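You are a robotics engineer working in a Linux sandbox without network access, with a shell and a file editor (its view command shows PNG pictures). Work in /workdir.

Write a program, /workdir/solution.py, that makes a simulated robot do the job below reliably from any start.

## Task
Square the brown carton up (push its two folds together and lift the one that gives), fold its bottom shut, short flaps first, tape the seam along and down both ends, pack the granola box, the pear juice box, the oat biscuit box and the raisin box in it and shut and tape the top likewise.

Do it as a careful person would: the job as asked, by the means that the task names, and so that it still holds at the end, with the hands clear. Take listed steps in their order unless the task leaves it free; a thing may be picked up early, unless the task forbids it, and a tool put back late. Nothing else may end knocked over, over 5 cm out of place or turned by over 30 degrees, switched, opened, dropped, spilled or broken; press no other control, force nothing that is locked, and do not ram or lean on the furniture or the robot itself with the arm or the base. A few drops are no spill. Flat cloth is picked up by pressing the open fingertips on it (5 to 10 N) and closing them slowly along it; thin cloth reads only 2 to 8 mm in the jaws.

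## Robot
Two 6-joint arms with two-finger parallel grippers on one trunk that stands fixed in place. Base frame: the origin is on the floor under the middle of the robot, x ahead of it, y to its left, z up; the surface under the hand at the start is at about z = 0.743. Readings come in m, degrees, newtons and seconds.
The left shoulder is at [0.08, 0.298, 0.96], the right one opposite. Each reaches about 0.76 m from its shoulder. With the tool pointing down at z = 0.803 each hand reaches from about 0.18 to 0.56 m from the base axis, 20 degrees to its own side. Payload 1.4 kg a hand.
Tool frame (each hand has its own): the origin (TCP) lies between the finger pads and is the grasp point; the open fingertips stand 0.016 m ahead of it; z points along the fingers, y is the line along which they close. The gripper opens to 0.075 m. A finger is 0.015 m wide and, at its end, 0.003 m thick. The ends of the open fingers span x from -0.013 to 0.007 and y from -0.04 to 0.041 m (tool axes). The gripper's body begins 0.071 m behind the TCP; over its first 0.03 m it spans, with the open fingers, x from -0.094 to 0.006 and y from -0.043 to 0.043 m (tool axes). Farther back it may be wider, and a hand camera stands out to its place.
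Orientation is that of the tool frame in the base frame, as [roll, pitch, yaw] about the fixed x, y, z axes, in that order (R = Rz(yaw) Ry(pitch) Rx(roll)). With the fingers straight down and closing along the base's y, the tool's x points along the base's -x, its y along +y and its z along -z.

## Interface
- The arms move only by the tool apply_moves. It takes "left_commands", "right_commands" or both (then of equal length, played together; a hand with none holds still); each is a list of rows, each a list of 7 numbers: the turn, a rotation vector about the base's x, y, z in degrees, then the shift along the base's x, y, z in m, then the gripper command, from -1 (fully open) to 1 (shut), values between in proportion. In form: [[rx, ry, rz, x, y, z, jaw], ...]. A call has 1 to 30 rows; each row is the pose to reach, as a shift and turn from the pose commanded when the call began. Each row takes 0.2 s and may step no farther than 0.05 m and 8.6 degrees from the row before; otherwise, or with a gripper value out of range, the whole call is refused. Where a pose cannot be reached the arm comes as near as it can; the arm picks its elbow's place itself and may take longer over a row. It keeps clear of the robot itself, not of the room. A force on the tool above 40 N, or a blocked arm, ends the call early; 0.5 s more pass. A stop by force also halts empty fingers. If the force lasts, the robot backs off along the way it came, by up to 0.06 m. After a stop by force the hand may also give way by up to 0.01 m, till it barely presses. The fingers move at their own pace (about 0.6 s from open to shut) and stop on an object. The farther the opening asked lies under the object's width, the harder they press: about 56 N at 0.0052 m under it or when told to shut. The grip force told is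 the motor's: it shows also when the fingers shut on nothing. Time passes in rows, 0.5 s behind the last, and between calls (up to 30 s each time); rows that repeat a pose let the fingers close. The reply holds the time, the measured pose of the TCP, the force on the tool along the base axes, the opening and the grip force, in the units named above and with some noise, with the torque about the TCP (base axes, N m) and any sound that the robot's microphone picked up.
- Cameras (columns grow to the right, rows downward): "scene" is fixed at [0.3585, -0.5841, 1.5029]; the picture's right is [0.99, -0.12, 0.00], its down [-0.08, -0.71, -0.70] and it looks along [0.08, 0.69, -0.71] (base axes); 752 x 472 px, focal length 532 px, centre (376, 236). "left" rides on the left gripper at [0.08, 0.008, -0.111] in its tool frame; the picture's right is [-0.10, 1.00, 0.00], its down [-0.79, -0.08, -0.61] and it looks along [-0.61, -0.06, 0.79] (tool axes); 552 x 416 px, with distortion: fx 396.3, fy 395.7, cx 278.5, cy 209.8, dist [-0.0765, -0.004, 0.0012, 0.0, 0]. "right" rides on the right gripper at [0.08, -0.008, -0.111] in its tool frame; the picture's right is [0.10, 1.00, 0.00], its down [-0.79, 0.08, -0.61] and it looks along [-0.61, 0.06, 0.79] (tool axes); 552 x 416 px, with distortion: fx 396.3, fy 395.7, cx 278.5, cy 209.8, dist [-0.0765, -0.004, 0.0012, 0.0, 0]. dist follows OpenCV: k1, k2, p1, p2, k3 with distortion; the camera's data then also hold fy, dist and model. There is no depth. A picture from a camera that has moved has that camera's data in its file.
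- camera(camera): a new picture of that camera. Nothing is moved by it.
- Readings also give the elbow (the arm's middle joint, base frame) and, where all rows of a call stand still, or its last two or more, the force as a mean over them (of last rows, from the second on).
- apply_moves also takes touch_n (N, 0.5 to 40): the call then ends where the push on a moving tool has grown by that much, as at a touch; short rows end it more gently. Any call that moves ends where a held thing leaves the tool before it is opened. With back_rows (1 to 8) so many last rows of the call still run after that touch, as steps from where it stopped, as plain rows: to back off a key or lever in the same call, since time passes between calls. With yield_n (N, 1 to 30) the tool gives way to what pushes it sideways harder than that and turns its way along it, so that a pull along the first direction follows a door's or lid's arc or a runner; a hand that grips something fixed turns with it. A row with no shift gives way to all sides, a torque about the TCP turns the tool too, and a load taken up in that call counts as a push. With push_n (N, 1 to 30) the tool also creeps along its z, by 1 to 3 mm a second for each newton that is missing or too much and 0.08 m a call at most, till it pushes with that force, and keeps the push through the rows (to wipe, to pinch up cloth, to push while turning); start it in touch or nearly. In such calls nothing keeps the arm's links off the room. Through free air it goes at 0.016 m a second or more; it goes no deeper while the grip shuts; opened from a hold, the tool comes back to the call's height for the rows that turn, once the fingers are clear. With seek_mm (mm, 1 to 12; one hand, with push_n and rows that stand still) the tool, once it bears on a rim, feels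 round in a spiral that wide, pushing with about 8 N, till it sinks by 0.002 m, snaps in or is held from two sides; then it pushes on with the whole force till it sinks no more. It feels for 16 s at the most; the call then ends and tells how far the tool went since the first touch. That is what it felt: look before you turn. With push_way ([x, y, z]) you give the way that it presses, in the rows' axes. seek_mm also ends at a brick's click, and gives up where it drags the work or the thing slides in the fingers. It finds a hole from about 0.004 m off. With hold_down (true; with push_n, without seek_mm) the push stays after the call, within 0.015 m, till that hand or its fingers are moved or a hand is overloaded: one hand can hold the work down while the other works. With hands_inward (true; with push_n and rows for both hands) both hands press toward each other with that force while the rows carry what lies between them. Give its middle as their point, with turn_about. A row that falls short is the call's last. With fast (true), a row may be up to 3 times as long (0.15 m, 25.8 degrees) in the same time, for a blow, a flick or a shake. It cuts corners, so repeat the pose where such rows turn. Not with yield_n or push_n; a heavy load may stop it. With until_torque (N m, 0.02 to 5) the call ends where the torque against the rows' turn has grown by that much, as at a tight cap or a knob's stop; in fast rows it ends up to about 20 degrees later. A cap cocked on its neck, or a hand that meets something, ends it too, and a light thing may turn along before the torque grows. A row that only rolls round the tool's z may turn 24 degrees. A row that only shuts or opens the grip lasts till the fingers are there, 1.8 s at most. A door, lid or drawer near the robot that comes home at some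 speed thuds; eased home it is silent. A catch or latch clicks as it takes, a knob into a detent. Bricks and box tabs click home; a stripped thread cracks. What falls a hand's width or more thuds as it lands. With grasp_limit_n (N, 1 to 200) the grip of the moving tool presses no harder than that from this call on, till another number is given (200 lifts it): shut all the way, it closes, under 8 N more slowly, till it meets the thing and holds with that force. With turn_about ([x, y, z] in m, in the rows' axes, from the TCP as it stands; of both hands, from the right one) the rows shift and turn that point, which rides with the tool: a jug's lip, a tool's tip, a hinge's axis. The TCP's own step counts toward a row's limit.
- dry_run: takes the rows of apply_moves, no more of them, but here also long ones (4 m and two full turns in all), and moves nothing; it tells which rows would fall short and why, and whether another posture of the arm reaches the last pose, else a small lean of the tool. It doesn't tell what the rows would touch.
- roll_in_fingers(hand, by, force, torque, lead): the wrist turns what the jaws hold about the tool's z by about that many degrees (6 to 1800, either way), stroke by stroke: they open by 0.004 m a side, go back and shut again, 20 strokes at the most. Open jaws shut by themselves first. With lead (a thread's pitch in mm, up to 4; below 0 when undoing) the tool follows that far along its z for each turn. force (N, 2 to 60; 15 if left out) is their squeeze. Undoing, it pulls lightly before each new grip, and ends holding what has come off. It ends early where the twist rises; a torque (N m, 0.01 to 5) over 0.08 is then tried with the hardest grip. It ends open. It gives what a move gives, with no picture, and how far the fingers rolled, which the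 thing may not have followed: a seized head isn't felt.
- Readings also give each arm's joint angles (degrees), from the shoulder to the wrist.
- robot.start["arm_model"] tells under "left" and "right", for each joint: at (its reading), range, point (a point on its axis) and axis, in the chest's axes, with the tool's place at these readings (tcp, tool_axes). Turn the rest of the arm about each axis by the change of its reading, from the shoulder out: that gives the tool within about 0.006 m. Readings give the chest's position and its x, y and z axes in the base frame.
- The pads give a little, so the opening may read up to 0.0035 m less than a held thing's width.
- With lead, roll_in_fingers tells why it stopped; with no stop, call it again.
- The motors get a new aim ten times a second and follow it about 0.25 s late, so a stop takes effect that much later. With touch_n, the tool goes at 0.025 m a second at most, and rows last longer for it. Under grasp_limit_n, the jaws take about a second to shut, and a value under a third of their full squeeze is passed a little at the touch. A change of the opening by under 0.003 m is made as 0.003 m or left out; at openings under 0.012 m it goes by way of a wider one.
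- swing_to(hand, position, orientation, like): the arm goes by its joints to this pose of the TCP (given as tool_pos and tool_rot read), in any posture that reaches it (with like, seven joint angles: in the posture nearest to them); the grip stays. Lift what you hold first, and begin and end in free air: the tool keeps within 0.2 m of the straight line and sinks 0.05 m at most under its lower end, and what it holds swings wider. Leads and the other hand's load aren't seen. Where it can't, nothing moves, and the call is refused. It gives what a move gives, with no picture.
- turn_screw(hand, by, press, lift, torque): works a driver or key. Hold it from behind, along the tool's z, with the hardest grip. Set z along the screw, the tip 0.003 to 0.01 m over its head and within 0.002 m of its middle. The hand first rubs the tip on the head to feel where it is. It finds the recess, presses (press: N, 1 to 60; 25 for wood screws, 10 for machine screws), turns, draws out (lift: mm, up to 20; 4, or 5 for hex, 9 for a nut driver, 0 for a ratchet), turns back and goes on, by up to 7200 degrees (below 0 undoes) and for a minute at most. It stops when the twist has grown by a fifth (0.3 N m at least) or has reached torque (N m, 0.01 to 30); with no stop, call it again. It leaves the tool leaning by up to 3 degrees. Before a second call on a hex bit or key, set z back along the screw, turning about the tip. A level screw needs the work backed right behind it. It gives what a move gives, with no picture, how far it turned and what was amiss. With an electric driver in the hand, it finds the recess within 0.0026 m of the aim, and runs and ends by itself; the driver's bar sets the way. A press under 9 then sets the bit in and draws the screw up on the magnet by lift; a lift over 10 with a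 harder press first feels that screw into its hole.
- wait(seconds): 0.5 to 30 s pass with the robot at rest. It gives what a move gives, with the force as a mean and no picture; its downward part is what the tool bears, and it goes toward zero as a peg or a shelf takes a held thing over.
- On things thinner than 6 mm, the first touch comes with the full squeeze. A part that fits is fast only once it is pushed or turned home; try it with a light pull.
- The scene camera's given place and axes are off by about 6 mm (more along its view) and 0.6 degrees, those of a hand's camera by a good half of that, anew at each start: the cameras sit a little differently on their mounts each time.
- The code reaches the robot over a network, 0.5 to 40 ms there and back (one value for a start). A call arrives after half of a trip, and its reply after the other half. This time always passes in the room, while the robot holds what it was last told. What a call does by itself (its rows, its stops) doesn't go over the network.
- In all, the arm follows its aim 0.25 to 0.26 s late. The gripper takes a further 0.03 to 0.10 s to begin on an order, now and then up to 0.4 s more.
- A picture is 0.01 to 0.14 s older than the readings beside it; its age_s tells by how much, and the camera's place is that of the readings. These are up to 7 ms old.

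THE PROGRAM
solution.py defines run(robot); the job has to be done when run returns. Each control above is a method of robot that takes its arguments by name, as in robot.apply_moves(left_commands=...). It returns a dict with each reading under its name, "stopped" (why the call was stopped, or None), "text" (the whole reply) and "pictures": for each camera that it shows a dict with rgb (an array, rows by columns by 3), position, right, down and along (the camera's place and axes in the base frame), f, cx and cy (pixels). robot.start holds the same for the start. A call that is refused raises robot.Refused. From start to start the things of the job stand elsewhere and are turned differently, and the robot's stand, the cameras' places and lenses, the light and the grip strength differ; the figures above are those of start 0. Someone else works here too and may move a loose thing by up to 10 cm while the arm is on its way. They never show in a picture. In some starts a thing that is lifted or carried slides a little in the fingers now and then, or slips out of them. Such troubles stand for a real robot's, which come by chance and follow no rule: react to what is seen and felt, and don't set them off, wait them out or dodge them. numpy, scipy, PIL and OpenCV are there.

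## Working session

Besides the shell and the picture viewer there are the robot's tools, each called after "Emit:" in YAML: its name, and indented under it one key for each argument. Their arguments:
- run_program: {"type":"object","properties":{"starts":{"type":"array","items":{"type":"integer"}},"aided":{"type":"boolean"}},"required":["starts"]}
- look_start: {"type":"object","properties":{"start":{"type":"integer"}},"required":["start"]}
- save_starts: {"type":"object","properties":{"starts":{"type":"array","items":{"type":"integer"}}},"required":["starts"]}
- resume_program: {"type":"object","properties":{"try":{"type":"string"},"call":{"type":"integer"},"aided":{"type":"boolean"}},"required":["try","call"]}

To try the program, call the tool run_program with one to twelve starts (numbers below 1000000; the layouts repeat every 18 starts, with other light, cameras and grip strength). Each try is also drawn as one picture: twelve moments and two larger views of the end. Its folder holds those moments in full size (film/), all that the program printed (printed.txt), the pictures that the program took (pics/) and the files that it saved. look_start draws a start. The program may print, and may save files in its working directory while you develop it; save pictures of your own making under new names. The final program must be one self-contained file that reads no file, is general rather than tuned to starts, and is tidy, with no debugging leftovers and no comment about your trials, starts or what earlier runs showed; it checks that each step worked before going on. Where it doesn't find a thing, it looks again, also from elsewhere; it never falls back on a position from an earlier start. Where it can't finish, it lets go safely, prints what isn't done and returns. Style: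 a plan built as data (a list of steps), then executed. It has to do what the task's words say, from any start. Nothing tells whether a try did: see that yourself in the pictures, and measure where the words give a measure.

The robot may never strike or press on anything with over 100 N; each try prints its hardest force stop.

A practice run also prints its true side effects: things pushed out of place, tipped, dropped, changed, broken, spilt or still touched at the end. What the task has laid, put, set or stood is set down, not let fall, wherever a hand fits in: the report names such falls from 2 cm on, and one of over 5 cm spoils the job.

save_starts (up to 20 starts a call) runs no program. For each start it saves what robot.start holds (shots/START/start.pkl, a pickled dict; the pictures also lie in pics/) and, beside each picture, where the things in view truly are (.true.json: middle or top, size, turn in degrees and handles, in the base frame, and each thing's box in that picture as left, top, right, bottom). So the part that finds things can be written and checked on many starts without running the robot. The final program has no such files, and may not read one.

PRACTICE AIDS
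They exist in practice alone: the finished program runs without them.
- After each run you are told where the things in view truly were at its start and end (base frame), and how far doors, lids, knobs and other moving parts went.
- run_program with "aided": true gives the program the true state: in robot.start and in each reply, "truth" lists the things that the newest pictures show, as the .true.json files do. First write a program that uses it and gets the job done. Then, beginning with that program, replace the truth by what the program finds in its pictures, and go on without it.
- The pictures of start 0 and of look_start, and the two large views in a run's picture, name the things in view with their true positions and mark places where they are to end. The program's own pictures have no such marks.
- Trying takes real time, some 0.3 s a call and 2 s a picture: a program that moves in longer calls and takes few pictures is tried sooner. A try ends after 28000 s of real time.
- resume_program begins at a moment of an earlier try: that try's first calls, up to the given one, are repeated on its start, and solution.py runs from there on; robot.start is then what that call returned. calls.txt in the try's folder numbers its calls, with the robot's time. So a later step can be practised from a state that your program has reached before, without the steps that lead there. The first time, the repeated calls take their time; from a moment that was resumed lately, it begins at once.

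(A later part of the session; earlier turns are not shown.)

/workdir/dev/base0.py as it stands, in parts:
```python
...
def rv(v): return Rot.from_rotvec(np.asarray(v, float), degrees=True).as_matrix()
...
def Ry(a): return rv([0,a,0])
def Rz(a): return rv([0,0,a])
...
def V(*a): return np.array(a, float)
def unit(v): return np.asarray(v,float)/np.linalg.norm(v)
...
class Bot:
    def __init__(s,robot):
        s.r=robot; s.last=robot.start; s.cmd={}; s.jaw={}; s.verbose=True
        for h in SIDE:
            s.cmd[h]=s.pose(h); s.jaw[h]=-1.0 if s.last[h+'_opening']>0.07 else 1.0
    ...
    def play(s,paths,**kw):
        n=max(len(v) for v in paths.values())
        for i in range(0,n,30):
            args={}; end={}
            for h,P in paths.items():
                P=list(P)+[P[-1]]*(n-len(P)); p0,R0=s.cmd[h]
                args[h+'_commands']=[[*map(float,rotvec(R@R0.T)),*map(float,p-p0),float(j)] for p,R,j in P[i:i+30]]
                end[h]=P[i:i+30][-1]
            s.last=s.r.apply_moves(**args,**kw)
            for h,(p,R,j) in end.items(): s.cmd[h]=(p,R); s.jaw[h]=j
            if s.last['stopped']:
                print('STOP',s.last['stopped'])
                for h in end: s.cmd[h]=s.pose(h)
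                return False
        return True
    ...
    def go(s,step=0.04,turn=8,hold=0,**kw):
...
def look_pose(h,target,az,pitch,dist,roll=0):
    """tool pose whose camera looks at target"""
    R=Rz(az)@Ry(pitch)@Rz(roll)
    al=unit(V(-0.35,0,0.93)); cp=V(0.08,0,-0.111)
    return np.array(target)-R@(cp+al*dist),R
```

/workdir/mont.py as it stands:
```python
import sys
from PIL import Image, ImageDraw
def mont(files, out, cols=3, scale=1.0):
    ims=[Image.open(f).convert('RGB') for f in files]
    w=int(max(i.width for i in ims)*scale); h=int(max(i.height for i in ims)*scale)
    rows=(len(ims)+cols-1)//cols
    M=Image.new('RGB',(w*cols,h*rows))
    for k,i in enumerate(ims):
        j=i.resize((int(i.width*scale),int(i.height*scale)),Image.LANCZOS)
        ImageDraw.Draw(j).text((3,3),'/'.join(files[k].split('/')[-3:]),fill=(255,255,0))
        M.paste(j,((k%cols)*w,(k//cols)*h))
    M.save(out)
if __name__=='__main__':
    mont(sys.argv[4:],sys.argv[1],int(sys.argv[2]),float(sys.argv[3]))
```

Emit:
run_program:
  starts: [6]
  aided: true

```text
start 6: the program ran to its end; ended at 18 s after 15 calls; force stops 0; side effects: none; picture: runs/003_start6/film.png
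truly, at the start (base frame, m): brown carton middle [0.402, -0.086, 0.74], turned -83.0 degrees; granola box middle [0.474, 0.134, 0.756], turned 169.0 degrees; brown carton inside top [0.358, -0.092, 0.827], turned -83.0 degrees; pear juice box middle [0.35, 0.105, 0.756], turned 166.0 degrees; oat biscuit box middle [0.487, 0.322, 0.753], turned -23.0 degrees; raisin box middle [0.331, 0.196, 0.75], turned 13.0 degrees; brown carton left bottom flap middle [0.308, -0.063, 0.747], turned to 0.0 degrees (shut 90.0, open 0.0); brown carton front bottom flap middle [0.309, -0.098, 0.74], turned to 0.0 degrees (shut 90.0, open 0.0); brown carton left wall middle [0.398, -0.051, 0.747], turned to 2.0 degrees (shut 90.0, open 0.0); brown carton left top flap middle [0.487, -0.04, 0.747], turned to 0.0 degrees (shut 90.0, open 0.0); brown carton back bottom flap middle [0.33, -0.266, 0.75], turned to 0.0 degrees (shut 90.0, open 0.0); brown carton front top flap middle [0.495, -0.074, 0.74], turned to 0.0 degrees (shut 90.0, open 0.0); brown carton back wall middle [0.423, -0.255, 0.75], turned to 178.0 degrees (shut 90.0, open 0.0); brown carton right bottom flap middle [0.338, -0.301, 0.743], turned to -0.0 degrees (shut 90.0, open 0.0); brown carton right wall middle [0.428, -0.29, 0.743], turned to 2.0 degrees (shut 90.0, open 0.0); brown carton back top flap middle [0.516, -0.243, 0.75], turned to 0.0 degrees (shut 90.0, open 0.0)
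truly, at the end (base frame, m): brown carton middle [0.402, -0.086, 0.74], turned -83.0 degrees; granola box middle [0.474, 0.134, 0.756], turned 169.0 degrees; pear juice box middle [0.35, 0.105, 0.756], turned 166.0 degrees; oat biscuit box middle [0.487, 0.322, 0.753], turned -23.0 degrees; raisin box middle [0.331, 0.196, 0.75], turned 13.0 degrees; red tape gun middle [0.476, -0.521, 0.767], turned 17.0 degrees; brown carton right bottom flap middle [0.338, -0.301, 0.743], turned to -0.0 degrees (shut 90.0, open 0.0); brown carton back bottom flap middle [0.33, -0.266, 0.75], turned to 0.0 degrees (shut 90.0, open 0.0); brown carton left wall middle [0.398, -0.051, 0.747], turned to 2.0 degrees (shut 90.0, open 0.0); brown carton back wall middle [0.423, -0.255, 0.75], turned to 178.0 degrees (shut 90.0, open 0.0); brown carton left bottom flap middle [0.308, -0.063, 0.747], turned to 0.0 degrees (shut 90.0, open 0.0); brown carton left top flap middle [0.487, -0.04, 0.747], turned to 0.0 degrees (shut 90.0, open 0.0); brown carton front bottom flap middle [0.309, -0.098, 0.74], turned to 0.0 degrees (shut 90.0, open 0.0); brown carton back top flap middle [0.516, -0.243, 0.75], turned to 0.0 degrees (shut 90.0, open 0.0); brown carton front top flap middle [0.495, -0.074, 0.74], turned to 0.0 degrees (shut 90.0, open 0.0)
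truly, parts that move: brown carton left bottom flap turns from 90 (shut) to 0 (open) degrees: 0 at the start, 0 to 0 on the way, 0 at the end; brown carton front bottom flap turns from 90 (shut) to 0 (open) degrees: 0 at the start, 0 to 0 on the way, 0 at the end; brown carton left wall turns from 90 (shut) to 0 (open) degrees: 2 at the start, 2 to 2 on the way, 2 at the end; brown carton left top flap turns from 90 (shut) to 0 (open) degrees: 0 at the start, 0 to 0 on the way, 0 at the end; brown carton back bottom flap turns from 90 (shut) to 0 (open) degrees: 0 at the start, 0 to 0 on the way, 0 at the end; brown carton front top flap turns from 90 (shut) to 0 (open) degrees: 0 at the start, 0 to 0 on the way, 0 at the end; brown carton back wall turns from 90 (shut) to 0 (open) degrees: 178 at the start, 178 to 178 on the way, 178 at the end; brown carton right bottom flap turns from 90 (shut) to 0 (open) degrees: -0 at the start, -0 to -0 on the way, -0 at the end
': 'raisin box', 'centre': [0.331, 0.196, 0.75], 'size': [0.07, 0.048, 0.024], 'yaw': 13.0, 'tilt': 0, 'foot_top_z': [0.738, 0.762]}, {'name': 'red tape gun', 'centre': [0.476, -0.521, 0.767], 'size': [0.307, 0.125, 0.058], 'yaw': 17.0, 'tilt': 0, 'foot_top_z': [0.738, 0.796], 'handles': [[0.392, -0.566, 0.767]]}]
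11.748972654342651
[ 0.5877 -0.4686  0.8389] (array([-9.9327, 52.4526, 66.6946, 34.3344, 37.7913, 50.8447]), 32.45079675183713)
  t=15.8 right at [ 0.5744 -0.4684  0.8501] err [-0.0133  0.0002  0.0112] [1.1 0.5 2.3] F [-6.  -0.2 -0.4] op 0.0751 marg 32
[-10.7, 47.8, 0.0, 72.4, 32.4, 125.5, 48.0] 14.338656187057495
[{'name': 'granola box', 'centre': [0.474, 0.134, 0.756], 'size': [0.095, 0.055, 0.036], 'yaw': 169.0, 'tilt': 0, 'foot_top_z': [0.738, 0.774]}, {'name': 'pear juice box', 'centre': [0.35, 0.105, 0.756], 'size': [0.09, 0.05, 0.036], 'yaw': 166.0, 'tilt': 0, 'foot_top_z': [0.738, 0.774]}, {'name': 'oat biscuit box', 'centre': [0.487, 0.322, 0.753], 'size': [0.1, 0.052, 0.03], 'yaw': -23.0, 'tilt': 0, 'foot_top_z': [0.738, 0.768]}, {'name': 'raisin box', 'centre': [0.331, 0.196, 0.75], 'size': [0.07, 0.048, 0.024], 'yaw': 13.0, 'tilt': 0, 'foot_top_z': [0.738, 0.762]}, {'name': 'red tape gun', 'centre': [0.476, -0.521, 0.767], 'size': [0.307, 0.125, 0.058], 'yaw': 17.0, 'tilt': 0, 'foot_top_z': [0.738, 0.796], 'handles': [[0.392, -0.566, 0.767]]}]
15.177320003509521
[ 0.3897 -0.5417  0.86  ] (array([-34.9918,  27.0651,  98.2342,  38.1005,  11.3157,  33.3522]), np.float64(49.89951518914586))
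  t=17.5 right at [ 0.3803 -0.5479  0.8646] err [-0.0094 -0.0062  0.0046] [-1.2  0.1 -2.5] F [ 2.7 -3.6 -0.4] op 0.0751 marg 50
[-36.0, 25.6, 0.0, 99.5, 37.8, 102.7, 34.5] 16.512389421463013
[{'name': 'granola box', 'centre': [0.474, 0.134, 0.756], 'size': [0.095, 0.055, 0.036], 'yaw': 169.0, 'tilt': 0, 'foot_top_z': [0.738, 0.774]}, {'name': 'pear juice box', 'centre': [0.35, 0.105, 0.756], 'size': [0.09, 0.05, 0.036], 'yaw': 166.0, 'tilt': 0, 'foot_top_z': [0.738, 0.774]}, {'name': 'oat biscuit box', 'centre': [0.487, 0.322, 0.753], 'size': [0.1, 0.052, 0.03], 'yaw': -23.0, 'tilt': 0, 'foot_top_z': [0.738, 0.768]}, {'name': 'raisin box', 'centre': [0.331, 0.196, 0.75], 'size': [0.07, 0.048, 0.024], 'yaw': 13.0, 'tilt': 0, 'foot_top_z': [0.738, 0.762]}, {'name': 'red tape gun', 'centre': [0.476, -0.521, 0.767], 'size': [0.307, 0.125, 0.058], 'yaw': 17.0, 'tilt': 0, 'foot_top_z': [0.738, 0.796], 'handles': [[0.392, -0.566, 0.767]]}]
17.170149564743042
```

```bash
cd /workdir/runs/003_start6; ls . pics film; cat calls.txt | cut -c1-200; grep -v "^\[{" printed.txt | cut -c1-700; cd /workdir; python3 mont.py v/a.png 3 1.1 runs/003_start6/pics/*right.png
```

```text
.:
calls.txt
film
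film.png
pics
printed.txt
solution.py

film:
00_0s.png
01_0s.png
02_7s.png
03_7s.png
04_12s.png
05_12s.png
06_18s.png
07_18s.png
08_18s.png
09_18s.png
10_18s.png
11_18s.png

pics:
000_left.json
000_left.png
000_right.json
000_right.png
000_scene.json
000_scene.png
002_right.json
002_right.png
004_right.json
004_right.png
007_right.json
007_right.png
009_right.json
009_right.png
012_right.json
012_right.png
014_right.json
014_right.png
017_right.json
017_right.png
018_scene.json
018_scene.png
1 2.8 s apply_moves
2 2.8 s camera
3 4.3 s apply_moves
4 4.3 s camera
5 6.8 s apply_moves
6 6.8 s camera
7 9.3 s apply_moves
8 9.3 s camera
9 12.1 s apply_moves
10 12.1 s camera
11 15.8 s apply_moves
12 15.8 s camera
13 17.5 s apply_moves
14 17.5 s camera
15 17.5 s camera
['Refused', 'start']
[ 0.4193 -0.505   0.9586] (array([-29.7117,  33.0299,  65.7945,  71.1757,   0.0501,   0.2839]), np.float64(16.824279408563825))
  t=2.8 right at [ 0.4196 -0.5048  0.9613] err [0.0003 0.0002 0.0027] [-1.4 -0.8 -0.8] F [-5.   2.4 -3. ] op 0.0751 marg 17
time_s: 2.8
left_tool_pos: [0.3535, 0.1756, 0.9539]
left_tool_rot: [-179.7, 0.1, 179.6]
left_wrist_force: [-0.3, 0.4, 0.4]
left_torque: [-0.01, -0.02, -0.03]
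left_opening: 0.0751
left_grip_force: 0.1
left_joint angles: [20.2, 19.3, 0.0, 87.9, 72.6, 89.8, 19.8]
left_elbow: [0.1611, 0.2629, 1.2091]
right_tool_pos: [0.4196, -0.5048, 0.9613]
right_tool_rot: [-179.2, 11.4, 149.3]
right_wrist_force: [-5.0, 2.4, -3.0]
right_torque: [0.01, -0.03, -0.11]
right_opening: 0.0751
right_grip_force: 0.1
right_joint angles: [-29.4, 31.5, 0.0, 67.6, 69.5, 91.0, 1.3]
right_elbow: [0.1979, -0.3781, 1.1848]
right joints allow a turn about the tool's z of: [120.0, -120.0]
chest position: [-0.0004, -0.0, 0.9601]
chest axes: [[1.0, 0.0, 0.0], [0.0, 1.0, 0.0001], [0.0, -0.0001, 1.0]] dict_keys(['stopped', 'text', 'time_s', 'left_tool_pos', 'left_tool_rot', 'left_wrist_force', 'left_torque', 'left_opening', 'left_grip_force', 'left_joint angles', 'left_elbow', 'right_tool_pos', 'right_tool_rot', 'right_wrist_force', 'right_torque', 'right_opening', 'right_grip_force', 'right_joint angles', 'right_elbow', "right joints allow a turn about the tool's z of", 'chest position', 'chest axes', 'truth', 'pictures']) dict_keys([])
[-29.4, 31.5, 0.0, 67.6, 69.5, 91.0, 1.3] 1.9977409839630127
taken dict_keys(['stopped', 'text', 'taken', 'truth', 'pictures'])
2.6660501956939697
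[ 0.5827 -0.5173  0.86  ] (array([-22.5024,  74.3965,  13.76  ,  71.861 ,   0.854 ,   2.3472]), -4.942918477648606)
  t=4.3 right at [ 0.5742 -0.5201  0.8779] err [-0.0085 -0.0028  0.0179] [-0.7 -1.5 -0.2] F [-2.1  1.   0.3] op 0.0751 marg -5
[-23.1, 70.6, 0.0, 17.2, 70.6, 90.7, 2.0] 3.7794203758239746
4.357653856277466
[ 0.5799 -0.5187  0.8593] (array([-27.4309,  55.5292,  53.1139,  51.3735,  -0.8312,  77.7156]), 18.0796854794528)
  t=6.8 right at [ 0.5604 -0.5142  0.8521] err [-0.0195  0.0045 -0.0072] [0.4 2.7 2.7] F [ 7.5 -4.1  0.6] op 0.0751 marg 18
[-28.0, 53.5, 0.0, 57.8, 51.4, 89.0, 74.4] 6.361911773681641
6.977880954742432
[ 0.5827 -0.5173  0.86  ] (array([-22.5024,  74.3965,  13.76  ,  71.861 ,   0.854 ,   2.3472]), -4.942918477648606)
  t=9.3 right at [ 0.5713 -0.5153  0.8771] err [-0.0114  0.002   0.0171] [ 1.4 -1.5 -3. ] F [-3.7  1.6 -0.1] op 0.0751 marg -5
[-23.3, 68.6, 0.0, 21.3, 69.4, 89.9, 5.1] 8.8119375705719
9.290745258331299
[ 0.582  -0.5142  0.8593] (array([-17.2653,  57.0922,  50.1714,  52.9042,   2.6383, -72.7266]), 15.499070454172381)
  t=12.1 right at [ 0.5614 -0.5107  0.852 ] err [-0.0206  0.0035 -0.0073] [ 1.7  1.9 -3.2] F [ 7.5 -2.8 -0.2] op 0.0751 marg 15
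[-17.7, 54.4, 0.0, 56.0, 52.1, 92.5, -69.7] 11.157233476638794
11.748972654342651
[ 0.5877 -0.4686  0.8389] (array([-9.9327, 52.4526, 66.6946, 34.3344, 37.7913, 50.8447]), 32.45079675183713)
  t=15.8 right at [ 0.5744 -0.4684  0.8501] err [-0.0133  0.0002  0.0112] [1.1 0.5 2.3] F [-6.  -0.2 -0.4] op 0.0751 marg 32
[-10.7, 47.8, 0.0, 72.4, 32.4, 125.5, 48.0] 14.338656187057495
15.177320003509521
[ 0.3897 -0.5417  0.86  ] (array([-34.9918,  27.0651,  98.2342,  38.1005,  11.3157,  33.3522]), np.float64(49.89951518914586))
  t=17.5 right at [ 0.3803 -0.5479  0.8646] err [-0.0094 -0.0062  0.0046] [-1.2  0.1 -2.5] F [ 2.7 -3.6 -0.4] op 0.0751 marg 50
[-36.0, 25.6, 0.0, 99.5, 37.8, 102.7, 34.5] 16.512389421463013
17.170149564743042
```

View /workdir/v/a.png

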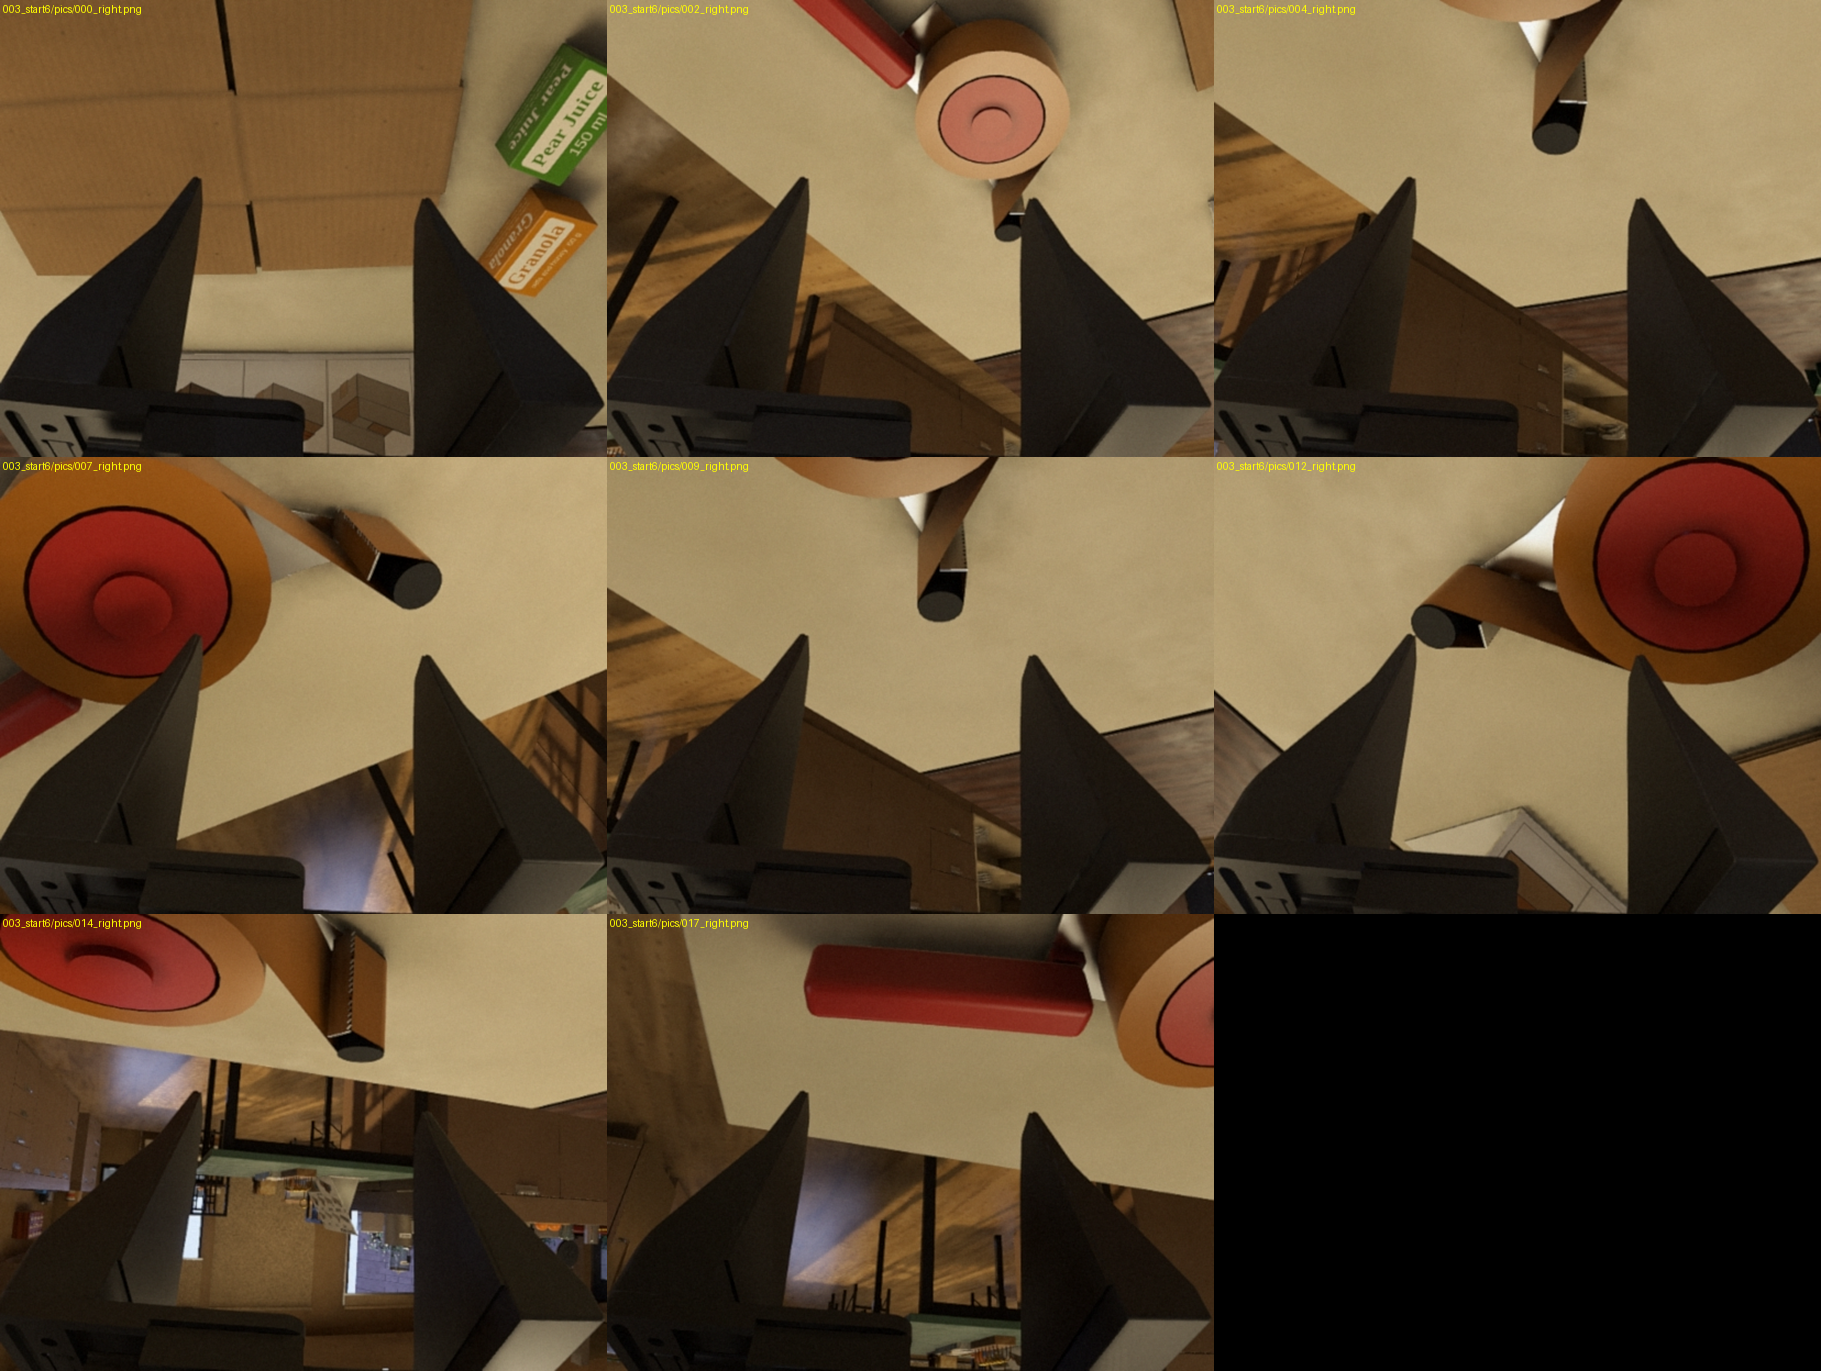

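View /workdir/runs/003_start6/film.png

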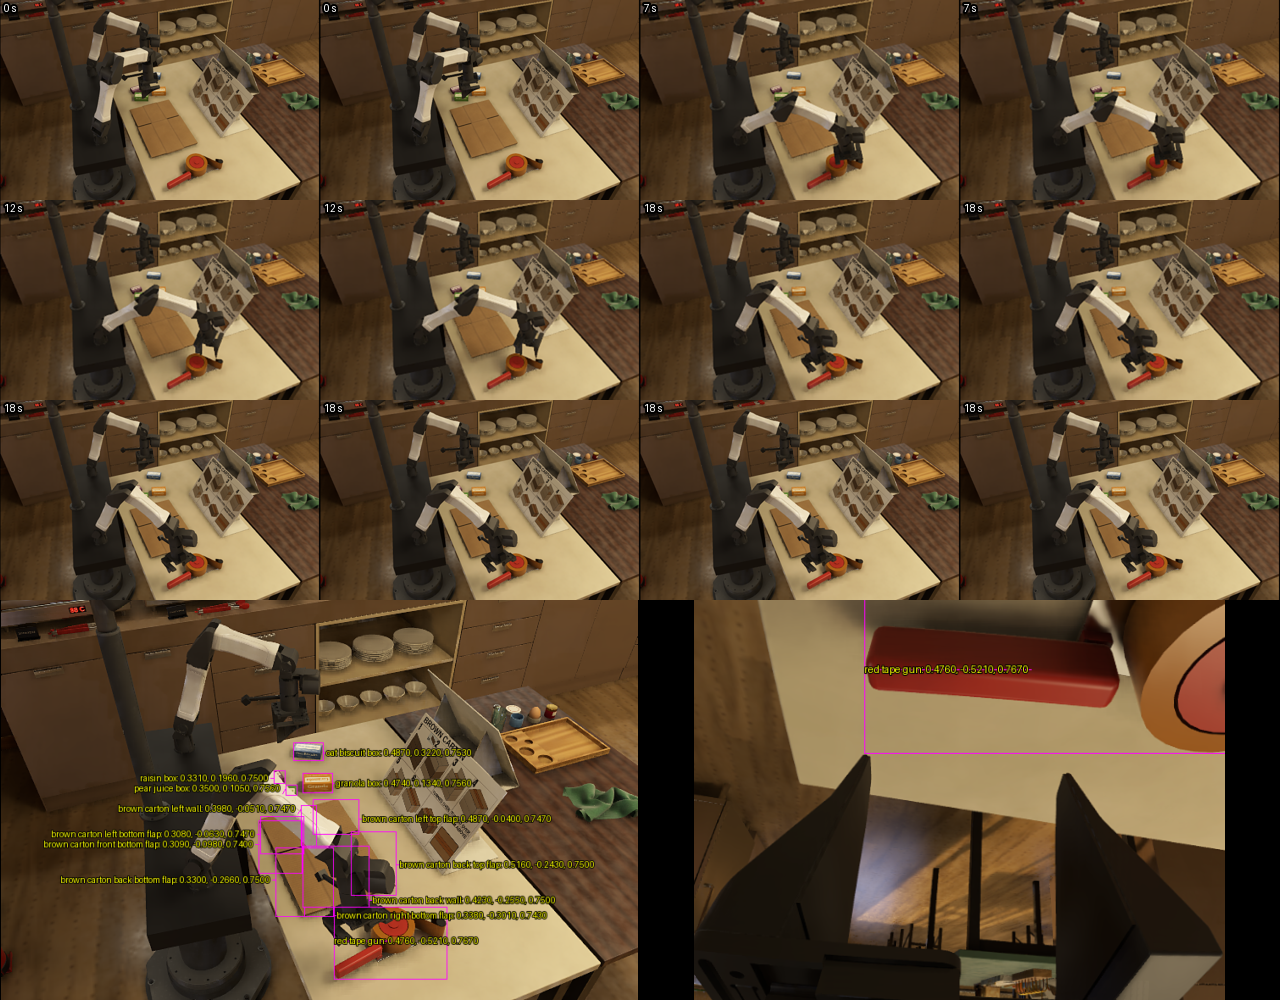

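```bash
cd /workdir; cat > dev/tools.py <<'E'
import sys,json,glob; sys.path.insert(0,'/workdir/dev')
from base0 import *
from PIL import Image
def load(f):
    c=json.load(open(f.replace('.png','.json'))); c={k:(np.array(v,float) if isinstance(v,list) else v) for k,v in c.items()}
    c['rgb']=np.array(Image.open(f).convert('RGB')); return c
def proj(cam,P):
    P=np.asarray(P,float)-cam['position']; z=P@cam['along']; x=P@cam['right']/z; y=P@cam['down']/z
    if 'dist' in cam:
        k1,k2,p1,p2,k3=cam['dist']; r=np.minimum(x*x+y*y,2.5); g=1+k1*r+k2*r*r
        x,y=x*g+2*p1*x*y+p2*(r+2*x*x), y*g+p1*(r+2*y*y)+2*p2*x*y
    return np.stack([cam['cx']+cam['f']*x,cam['cy']+cam.get('fy',cam['f'])*y],-1)
def ortho(cam,c,yaw,z,w,h,res):
    u,v=np.meshgrid(np.arange(-w/2,w/2,res),np.arange(h/2,-h/2,-res))
    P=np.stack([u,v,0*u],-1)@Rz(yaw).T+V(c[0],c[1],z)
    m=proj(cam,P).astype(np.float32)-0.5
    return cv2.remap(cam['rgb'],m[...,0],m[...,1],cv2.INTER_CUBIC)
def save(a,f='/workdir/v/a.png'): Image.fromarray(np.ascontiguousarray(a).astype(np.uint8)).save(f)
E
python3 - <<'E'
import sys; sys.path.insert(0,'dev')
from tools import *
ims=[]
for f,z in [('runs/003_start6/pics/000_scene.png',0.792),('runs/003_start6/pics/002_right.png',0.792),('runs/003_start6/pics/007_right.png',0.792),('runs/003_start6/pics/012_right.png',0.792),('runs/003_start6/pics/000_scene.png',0.78),('runs/003_start6/pics/017_right.png',0.78)]:
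    a=ortho(load(f),(0.476,-0.521),17,z,0.36,0.18,0.0005).copy()
    a=(255*(a/255.)**0.7).astype(np.uint8)
    for x in range(0,720,40): cv2.line(a,(x,0),(x,360),(0,255,255) if x==360 else (90,140,140),1)
    for y in range(20,360,40): cv2.line(a,(0,y),(720,y),(0,255,255) if y==180 else (90,140,140),1)
    ims.append(a)
save(np.vstack([np.hstack(ims[i:i+2]) for i in (0,2,4)]))
E
```

```text
(no output)
```

View /workdir/v/a.png

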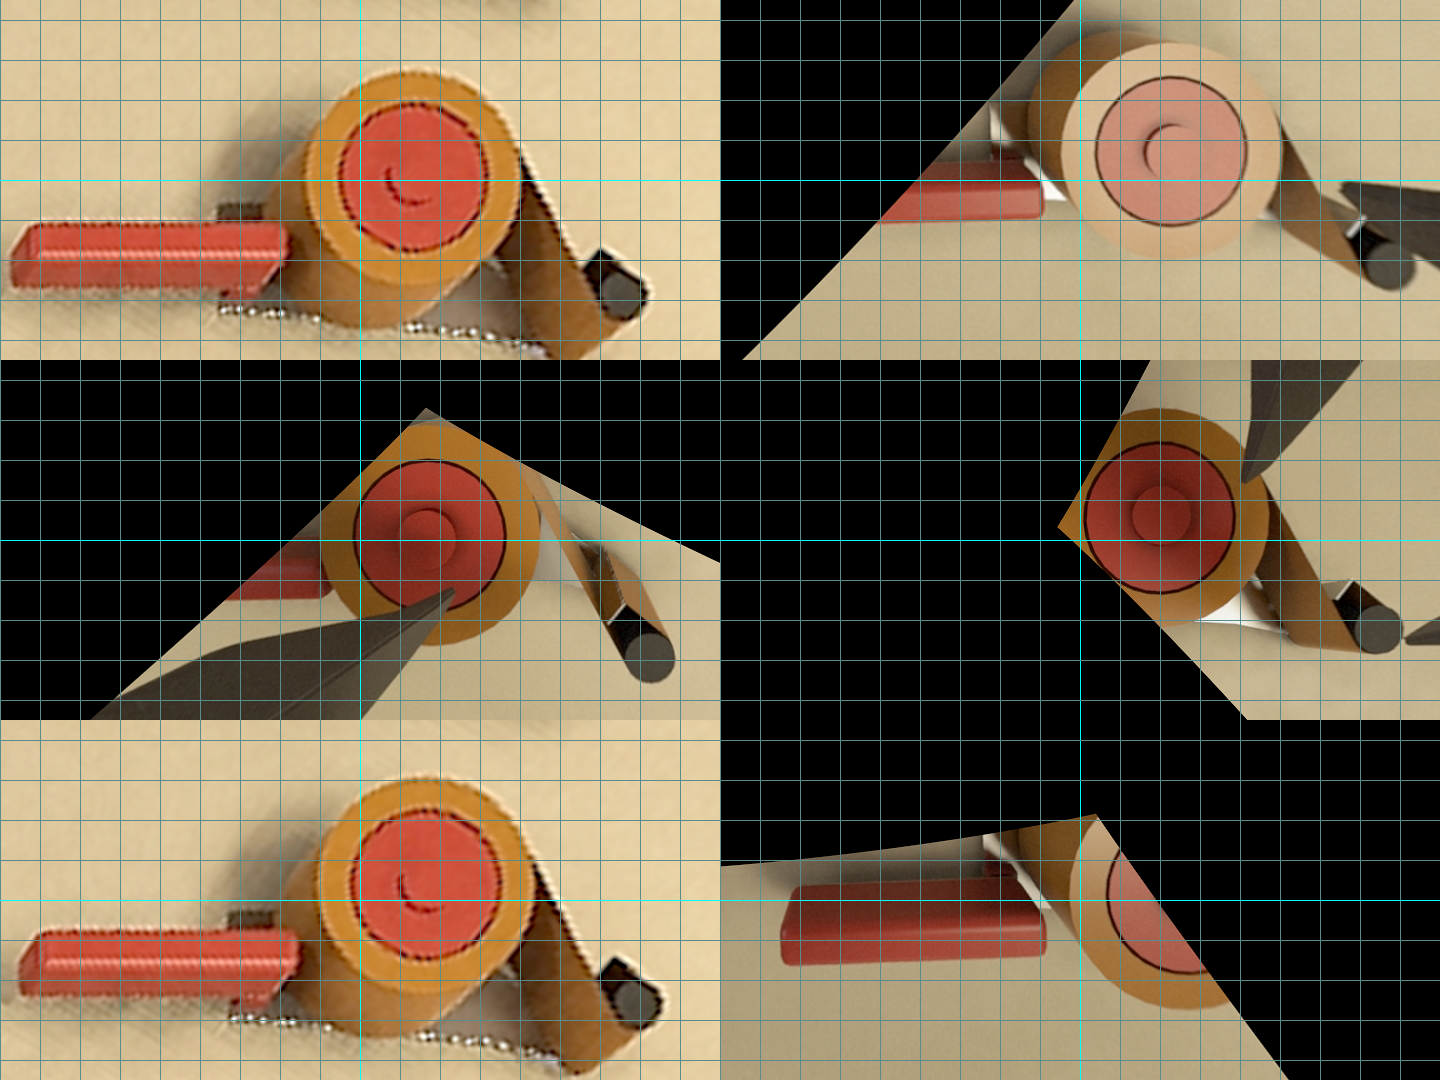

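```bash
cd /workdir
python3 - <<'E'
s=open('dev/base0.py').read()
s=s.replace("al=unit(V(-0.35,0,0.93))","al=unit(V(-0.45,0,0.89))")
s=s.replace("s.verbose=True","s.verbose=True; s.log=[]")
s=s.replace("""            if s.last['stopped']:
""","""            s.log.append((dict(s.cmd),{k:v for k,v in s.last.items() if k!='pictures'},kw))
            if s.last['stopped']:
""")
s+='''
def things(r):
    t=r.get('truth') or []
    return {x['name']:x for x in t}
def toolR(z,xhint):
    z=unit(z); x=unit(np.array(xhint,float)-z*np.dot(xhint,z)); return np.stack([x,np.cross(z,x),z],1)
def extra(r):
    return [l for l in r['text'].split('\\n') if not l.startswith(('left_','right_','chest','time_s','left joints','right joints'))]
def angles(r):
    T=things(r); o=[]
    for n,t in sorted(T.items()):
        if 'now' in t: o.append('%s=%g'%(''.join(w[0] for w in n.split()[2:]),t['now']))
    c=T.get('brown carton')
    return ' '.join(o)+(' | %s yaw %s tilt %s'%(c['centre'],c['yaw'],c['tilt']) if c else '')
'''
open('dev/base0.py','w').write(s)
E
cat > dev/e2.py <<'E'
def run(robot):
    b=Bot(robot); b.verbose=False
    rng=np.random.default_rng(0)
    R0=Rz(-10)@Ry(150)
    b.go(right=(V(0.42,-0.42,0.95),R0,1))
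    for i in range(24):
        b.go(right=(V(0.42,-0.42,0.95)+rng.uniform(-1,1,3)*(0.06 if i<16 else 0.01),rv(rng.uniform(-1,1,3)*(15 if i<16 else 2))@R0))
        if i%4==0:
            b.go(right=(None,),hold=3)
    b.go(right=(V(0.36,-0.46,0.78),Rz(-20)@Ry(180)))
    b.verbose=True
    b.go(right=(V(0.36,-0.46,0.73),),step=0.005,touch_n=4)
    print(extra(b.last))
    b.go(right=(None,),hold=2)
    for k in range(4):
        b.go(right=(b.cmd['right'][0]+V(0,0,-0.006),))
    b.go(right=(b.cmd['right'][0]+V(0.02,0,0),))
    b.go(right=(b.cmd['right'][0]+V(0,0.02,0),))
    b.go(right=(b.cmd['right'][0]+V(0,0,0.08),))
    b.go(right=(b.cmd['right'][0]+V(0,0,-0.02),))
    print(robot.dry_run(right_commands=[[0,0,0,0.5,0,0,1]])['text'])
    pickle.dump(b.log,open('log.pkl','wb'))
E
cat dev/base0.py dev/e2.py > solution.py
```

```text
(no output)
```

Emit:
run_program:
  starts: [6]
  aided: true

```text
start 6: the program ran to its end; ended at 47 s after 43 calls; force stops 0; side effects: none; picture: runs/004_start6/film.png
truly, at the start (base frame, m): brown carton middle [0.402, -0.086, 0.74], turned -83.0 degrees; granola box middle [0.474, 0.134, 0.756], turned 169.0 degrees; brown carton inside top [0.358, -0.092, 0.827], turned -83.0 degrees; pear juice box middle [0.35, 0.105, 0.756], turned 166.0 degrees; oat biscuit box middle [0.487, 0.322, 0.753], turned -23.0 degrees; raisin box middle [0.331, 0.196, 0.75], turned 13.0 degrees; brown carton left bottom flap middle [0.308, -0.063, 0.747], turned to 0.0 degrees (shut 90.0, open 0.0); brown carton front bottom flap middle [0.309, -0.098, 0.74], turned to 0.0 degrees (shut 90.0, open 0.0); brown carton left wall middle [0.398, -0.051, 0.747], turned to 2.0 degrees (shut 90.0, open 0.0); brown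 carton left top flap middle [0.487, -0.04, 0.747], turned to 0.0 degrees (shut 90.0, open 0.0); brown carton back bottom flap middle [0.33, -0.266, 0.75], turned to 0.0 degrees (shut 90.0, open 0.0); brown carton front top flap middle [0.495, -0.074, 0.74], turned to 0.0 degrees (shut 90.0, open 0.0); brown carton back wall middle [0.423, -0.255, 0.75], turned to 178.0 degrees (shut 90.0, open 0.0); brown carton right bottom flap middle [0.338, -0.301, 0.743], turned to -0.0 degrees (shut 90.0, open 0.0); brown carton right wall middle [0.428, -0.29, 0.743], turned to 2.0 degrees (shut 90.0, open 0.0); brown carton back top flap middle [0.516, -0.243, 0.75], turned to 0.0 degrees (shut 90.0, open 0.0)
truly, at the end (base frame, m): brown carton middle [0.402, -0.086, 0.74], turned -83.0 degrees; granola box middle [0.474, 0.134, 0.756], turned 169.0 degrees; brown carton inside top [0.358, -0.092, 0.827], turned -83.0 degrees; pear juice box middle [0.35, 0.105, 0.756], turned 166.0 degrees; oat biscuit box middle [0.487, 0.322, 0.753], turned -23.0 degrees; raisin box middle [0.331, 0.196, 0.75], turned 13.0 degrees; red tape gun middle [0.476, -0.521, 0.767], turned 17.0 degrees; brown carton right bottom flap middle [0.338, -0.301, 0.743], turned to -0.0 degrees (shut 90.0, open 0.0); brown carton right wall middle [0.428, -0.29, 0.743], turned to 2.0 degrees (shut 90.0, open 0.0); brown carton back bottom flap middle [0.33, -0.266, 0.75], turned to 0.0 degrees (shut 90.0, open 0.0); brown carton back wall middle [0.423, -0.255, 0.75], turned to 178.0 degrees (shut 90.0, open 0.0); brown carton right top flap middle [0.517, -0.278, 0.743], turned to -0.0 degrees (shut 90.0, open 0.0); brown carton back top flap middle [0.516, -0.243, 0.75], turned to 0.0 degrees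 (shut 90.0, open 0.0); brown carton left wall middle [0.398, -0.051, 0.747], turned to 2.0 degrees (shut 90.0, open 0.0); brown carton left bottom flap middle [0.308, -0.063, 0.747], turned to 0.0 degrees (shut 90.0, open 0.0); brown carton left top flap middle [0.487, -0.04, 0.747], turned to 0.0 degrees (shut 90.0, open 0.0)
truly, parts that move: brown carton left bottom flap turns from 90 (shut) to 0 (open) degrees: 0 at the start, 0 to 0 on the way, 0 at the end; brown carton front bottom flap turns from 90 (shut) to 0 (open) degrees: 0 at the start, 0 to 0 on the way, 0 at the end; brown carton left wall turns from 90 (shut) to 0 (open) degrees: 2 at the start, 2 to 2 on the way, 2 at the end; brown carton left top flap turns from 90 (shut) to 0 (open) degrees: 0 at the start, 0 to 0 on the way, 0 at the end; brown carton back bottom flap turns from 90 (shut) to 0 (open) degrees: 0 at the start, 0 to 0 on the way, 0 at the end; brown carton front top flap turns from 90 (shut) to 0 (open) degrees: 0 at the start, 0 to 0 on the way, 0 at the end; brown carton back wall turns from 90 (shut) to 0 (open) degrees: 178 at the start, 178 to 178 on the way, 178 at the end; brown carton right bottom flap turns from 90 (shut) to 0 (open) degrees: -0 at the start, -0 to -0 on the way, -0 at the end
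STOP stopped in row 10 (right hand): the force on the tool changed by as much as was asked; the commanded pose now lies on the row's line, as far along as the tool got
  t=39.8 right at [ 0.3654 -0.4587  0.7543] err [0.0054 0.0013 0.0243] [ 0.1 -1.   0.5] F [-0.1  0.3  2.7] op 0.0 marg 57
["stopped in row 10 (right hand): the force on the tool changed by as much as was asked; the commanded pose now lies on the row's line, as far along as the tool got"]
  t=40.9 right at [ 0.3654 -0.4587  0.7544] err [0.     0.     0.0001] [0. 0. 0.] F [0.3 0.3 3.5] op 0.0 marg 53
  t=41.6 right at [ 0.3654 -0.4588  0.7542] err [ 0.     -0.0001  0.0059] [0. 0. 0.] F [-1.5  1.3  3.5] op 0.0 marg 54
  t=42.4 right at [ 0.3654 -0.4589  0.7539] err [ 0.     -0.0002  0.0116] [0. 0. 0.] F [-2.   1.1  5.2] op 0.0 marg 55
  t=43.1 right at [ 0.3654 -0.4585  0.7535] err [0.     0.0002 0.0172] [0.  0.  0.1] F [-1.4  1.9  7.9] op 0.0 marg 56
  t=43.8 right at [ 0.3653 -0.4586  0.7532] err [-0.0001  0.0001  0.0229] [0.  0.  0.1] F [-2.4  0.9 12.5] op 0.0 marg 57
  t=44.5 right at [ 0.3676 -0.4571  0.7536] err [-0.0178  0.0016  0.0233] [1.  3.1 0.2] F [-6.4  1.8 12. ] op 0.0 marg 54
  t=45.2 right at [ 0.3683 -0.4549  0.7531] err [-0.0171 -0.0162  0.0228] [-2.2  4.4  0.3] F [-0.8 -4.  14.1] op 0.0 marg 56
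  t=46.1 right at [ 0.3843 -0.4431  0.8016] err [-0.0011 -0.0044 -0.0087] [-1.  -0.1  0.4] F [-1.   0.7 -0.1] op 0.0 marg 42
  t=46.8 right at [ 0.3863 -0.4434  0.8014] err [ 0.0009 -0.0047  0.0111] [-0.9 -0.5  0.3] F [0.  0.2 2.3] op 0.0 marg 46
right hand would fall short: row 1 (row 1: the arm can't take that pose from this posture; short by 0.355 m and 0.0 degrees; no clear posture reaches the last pose from here)
```

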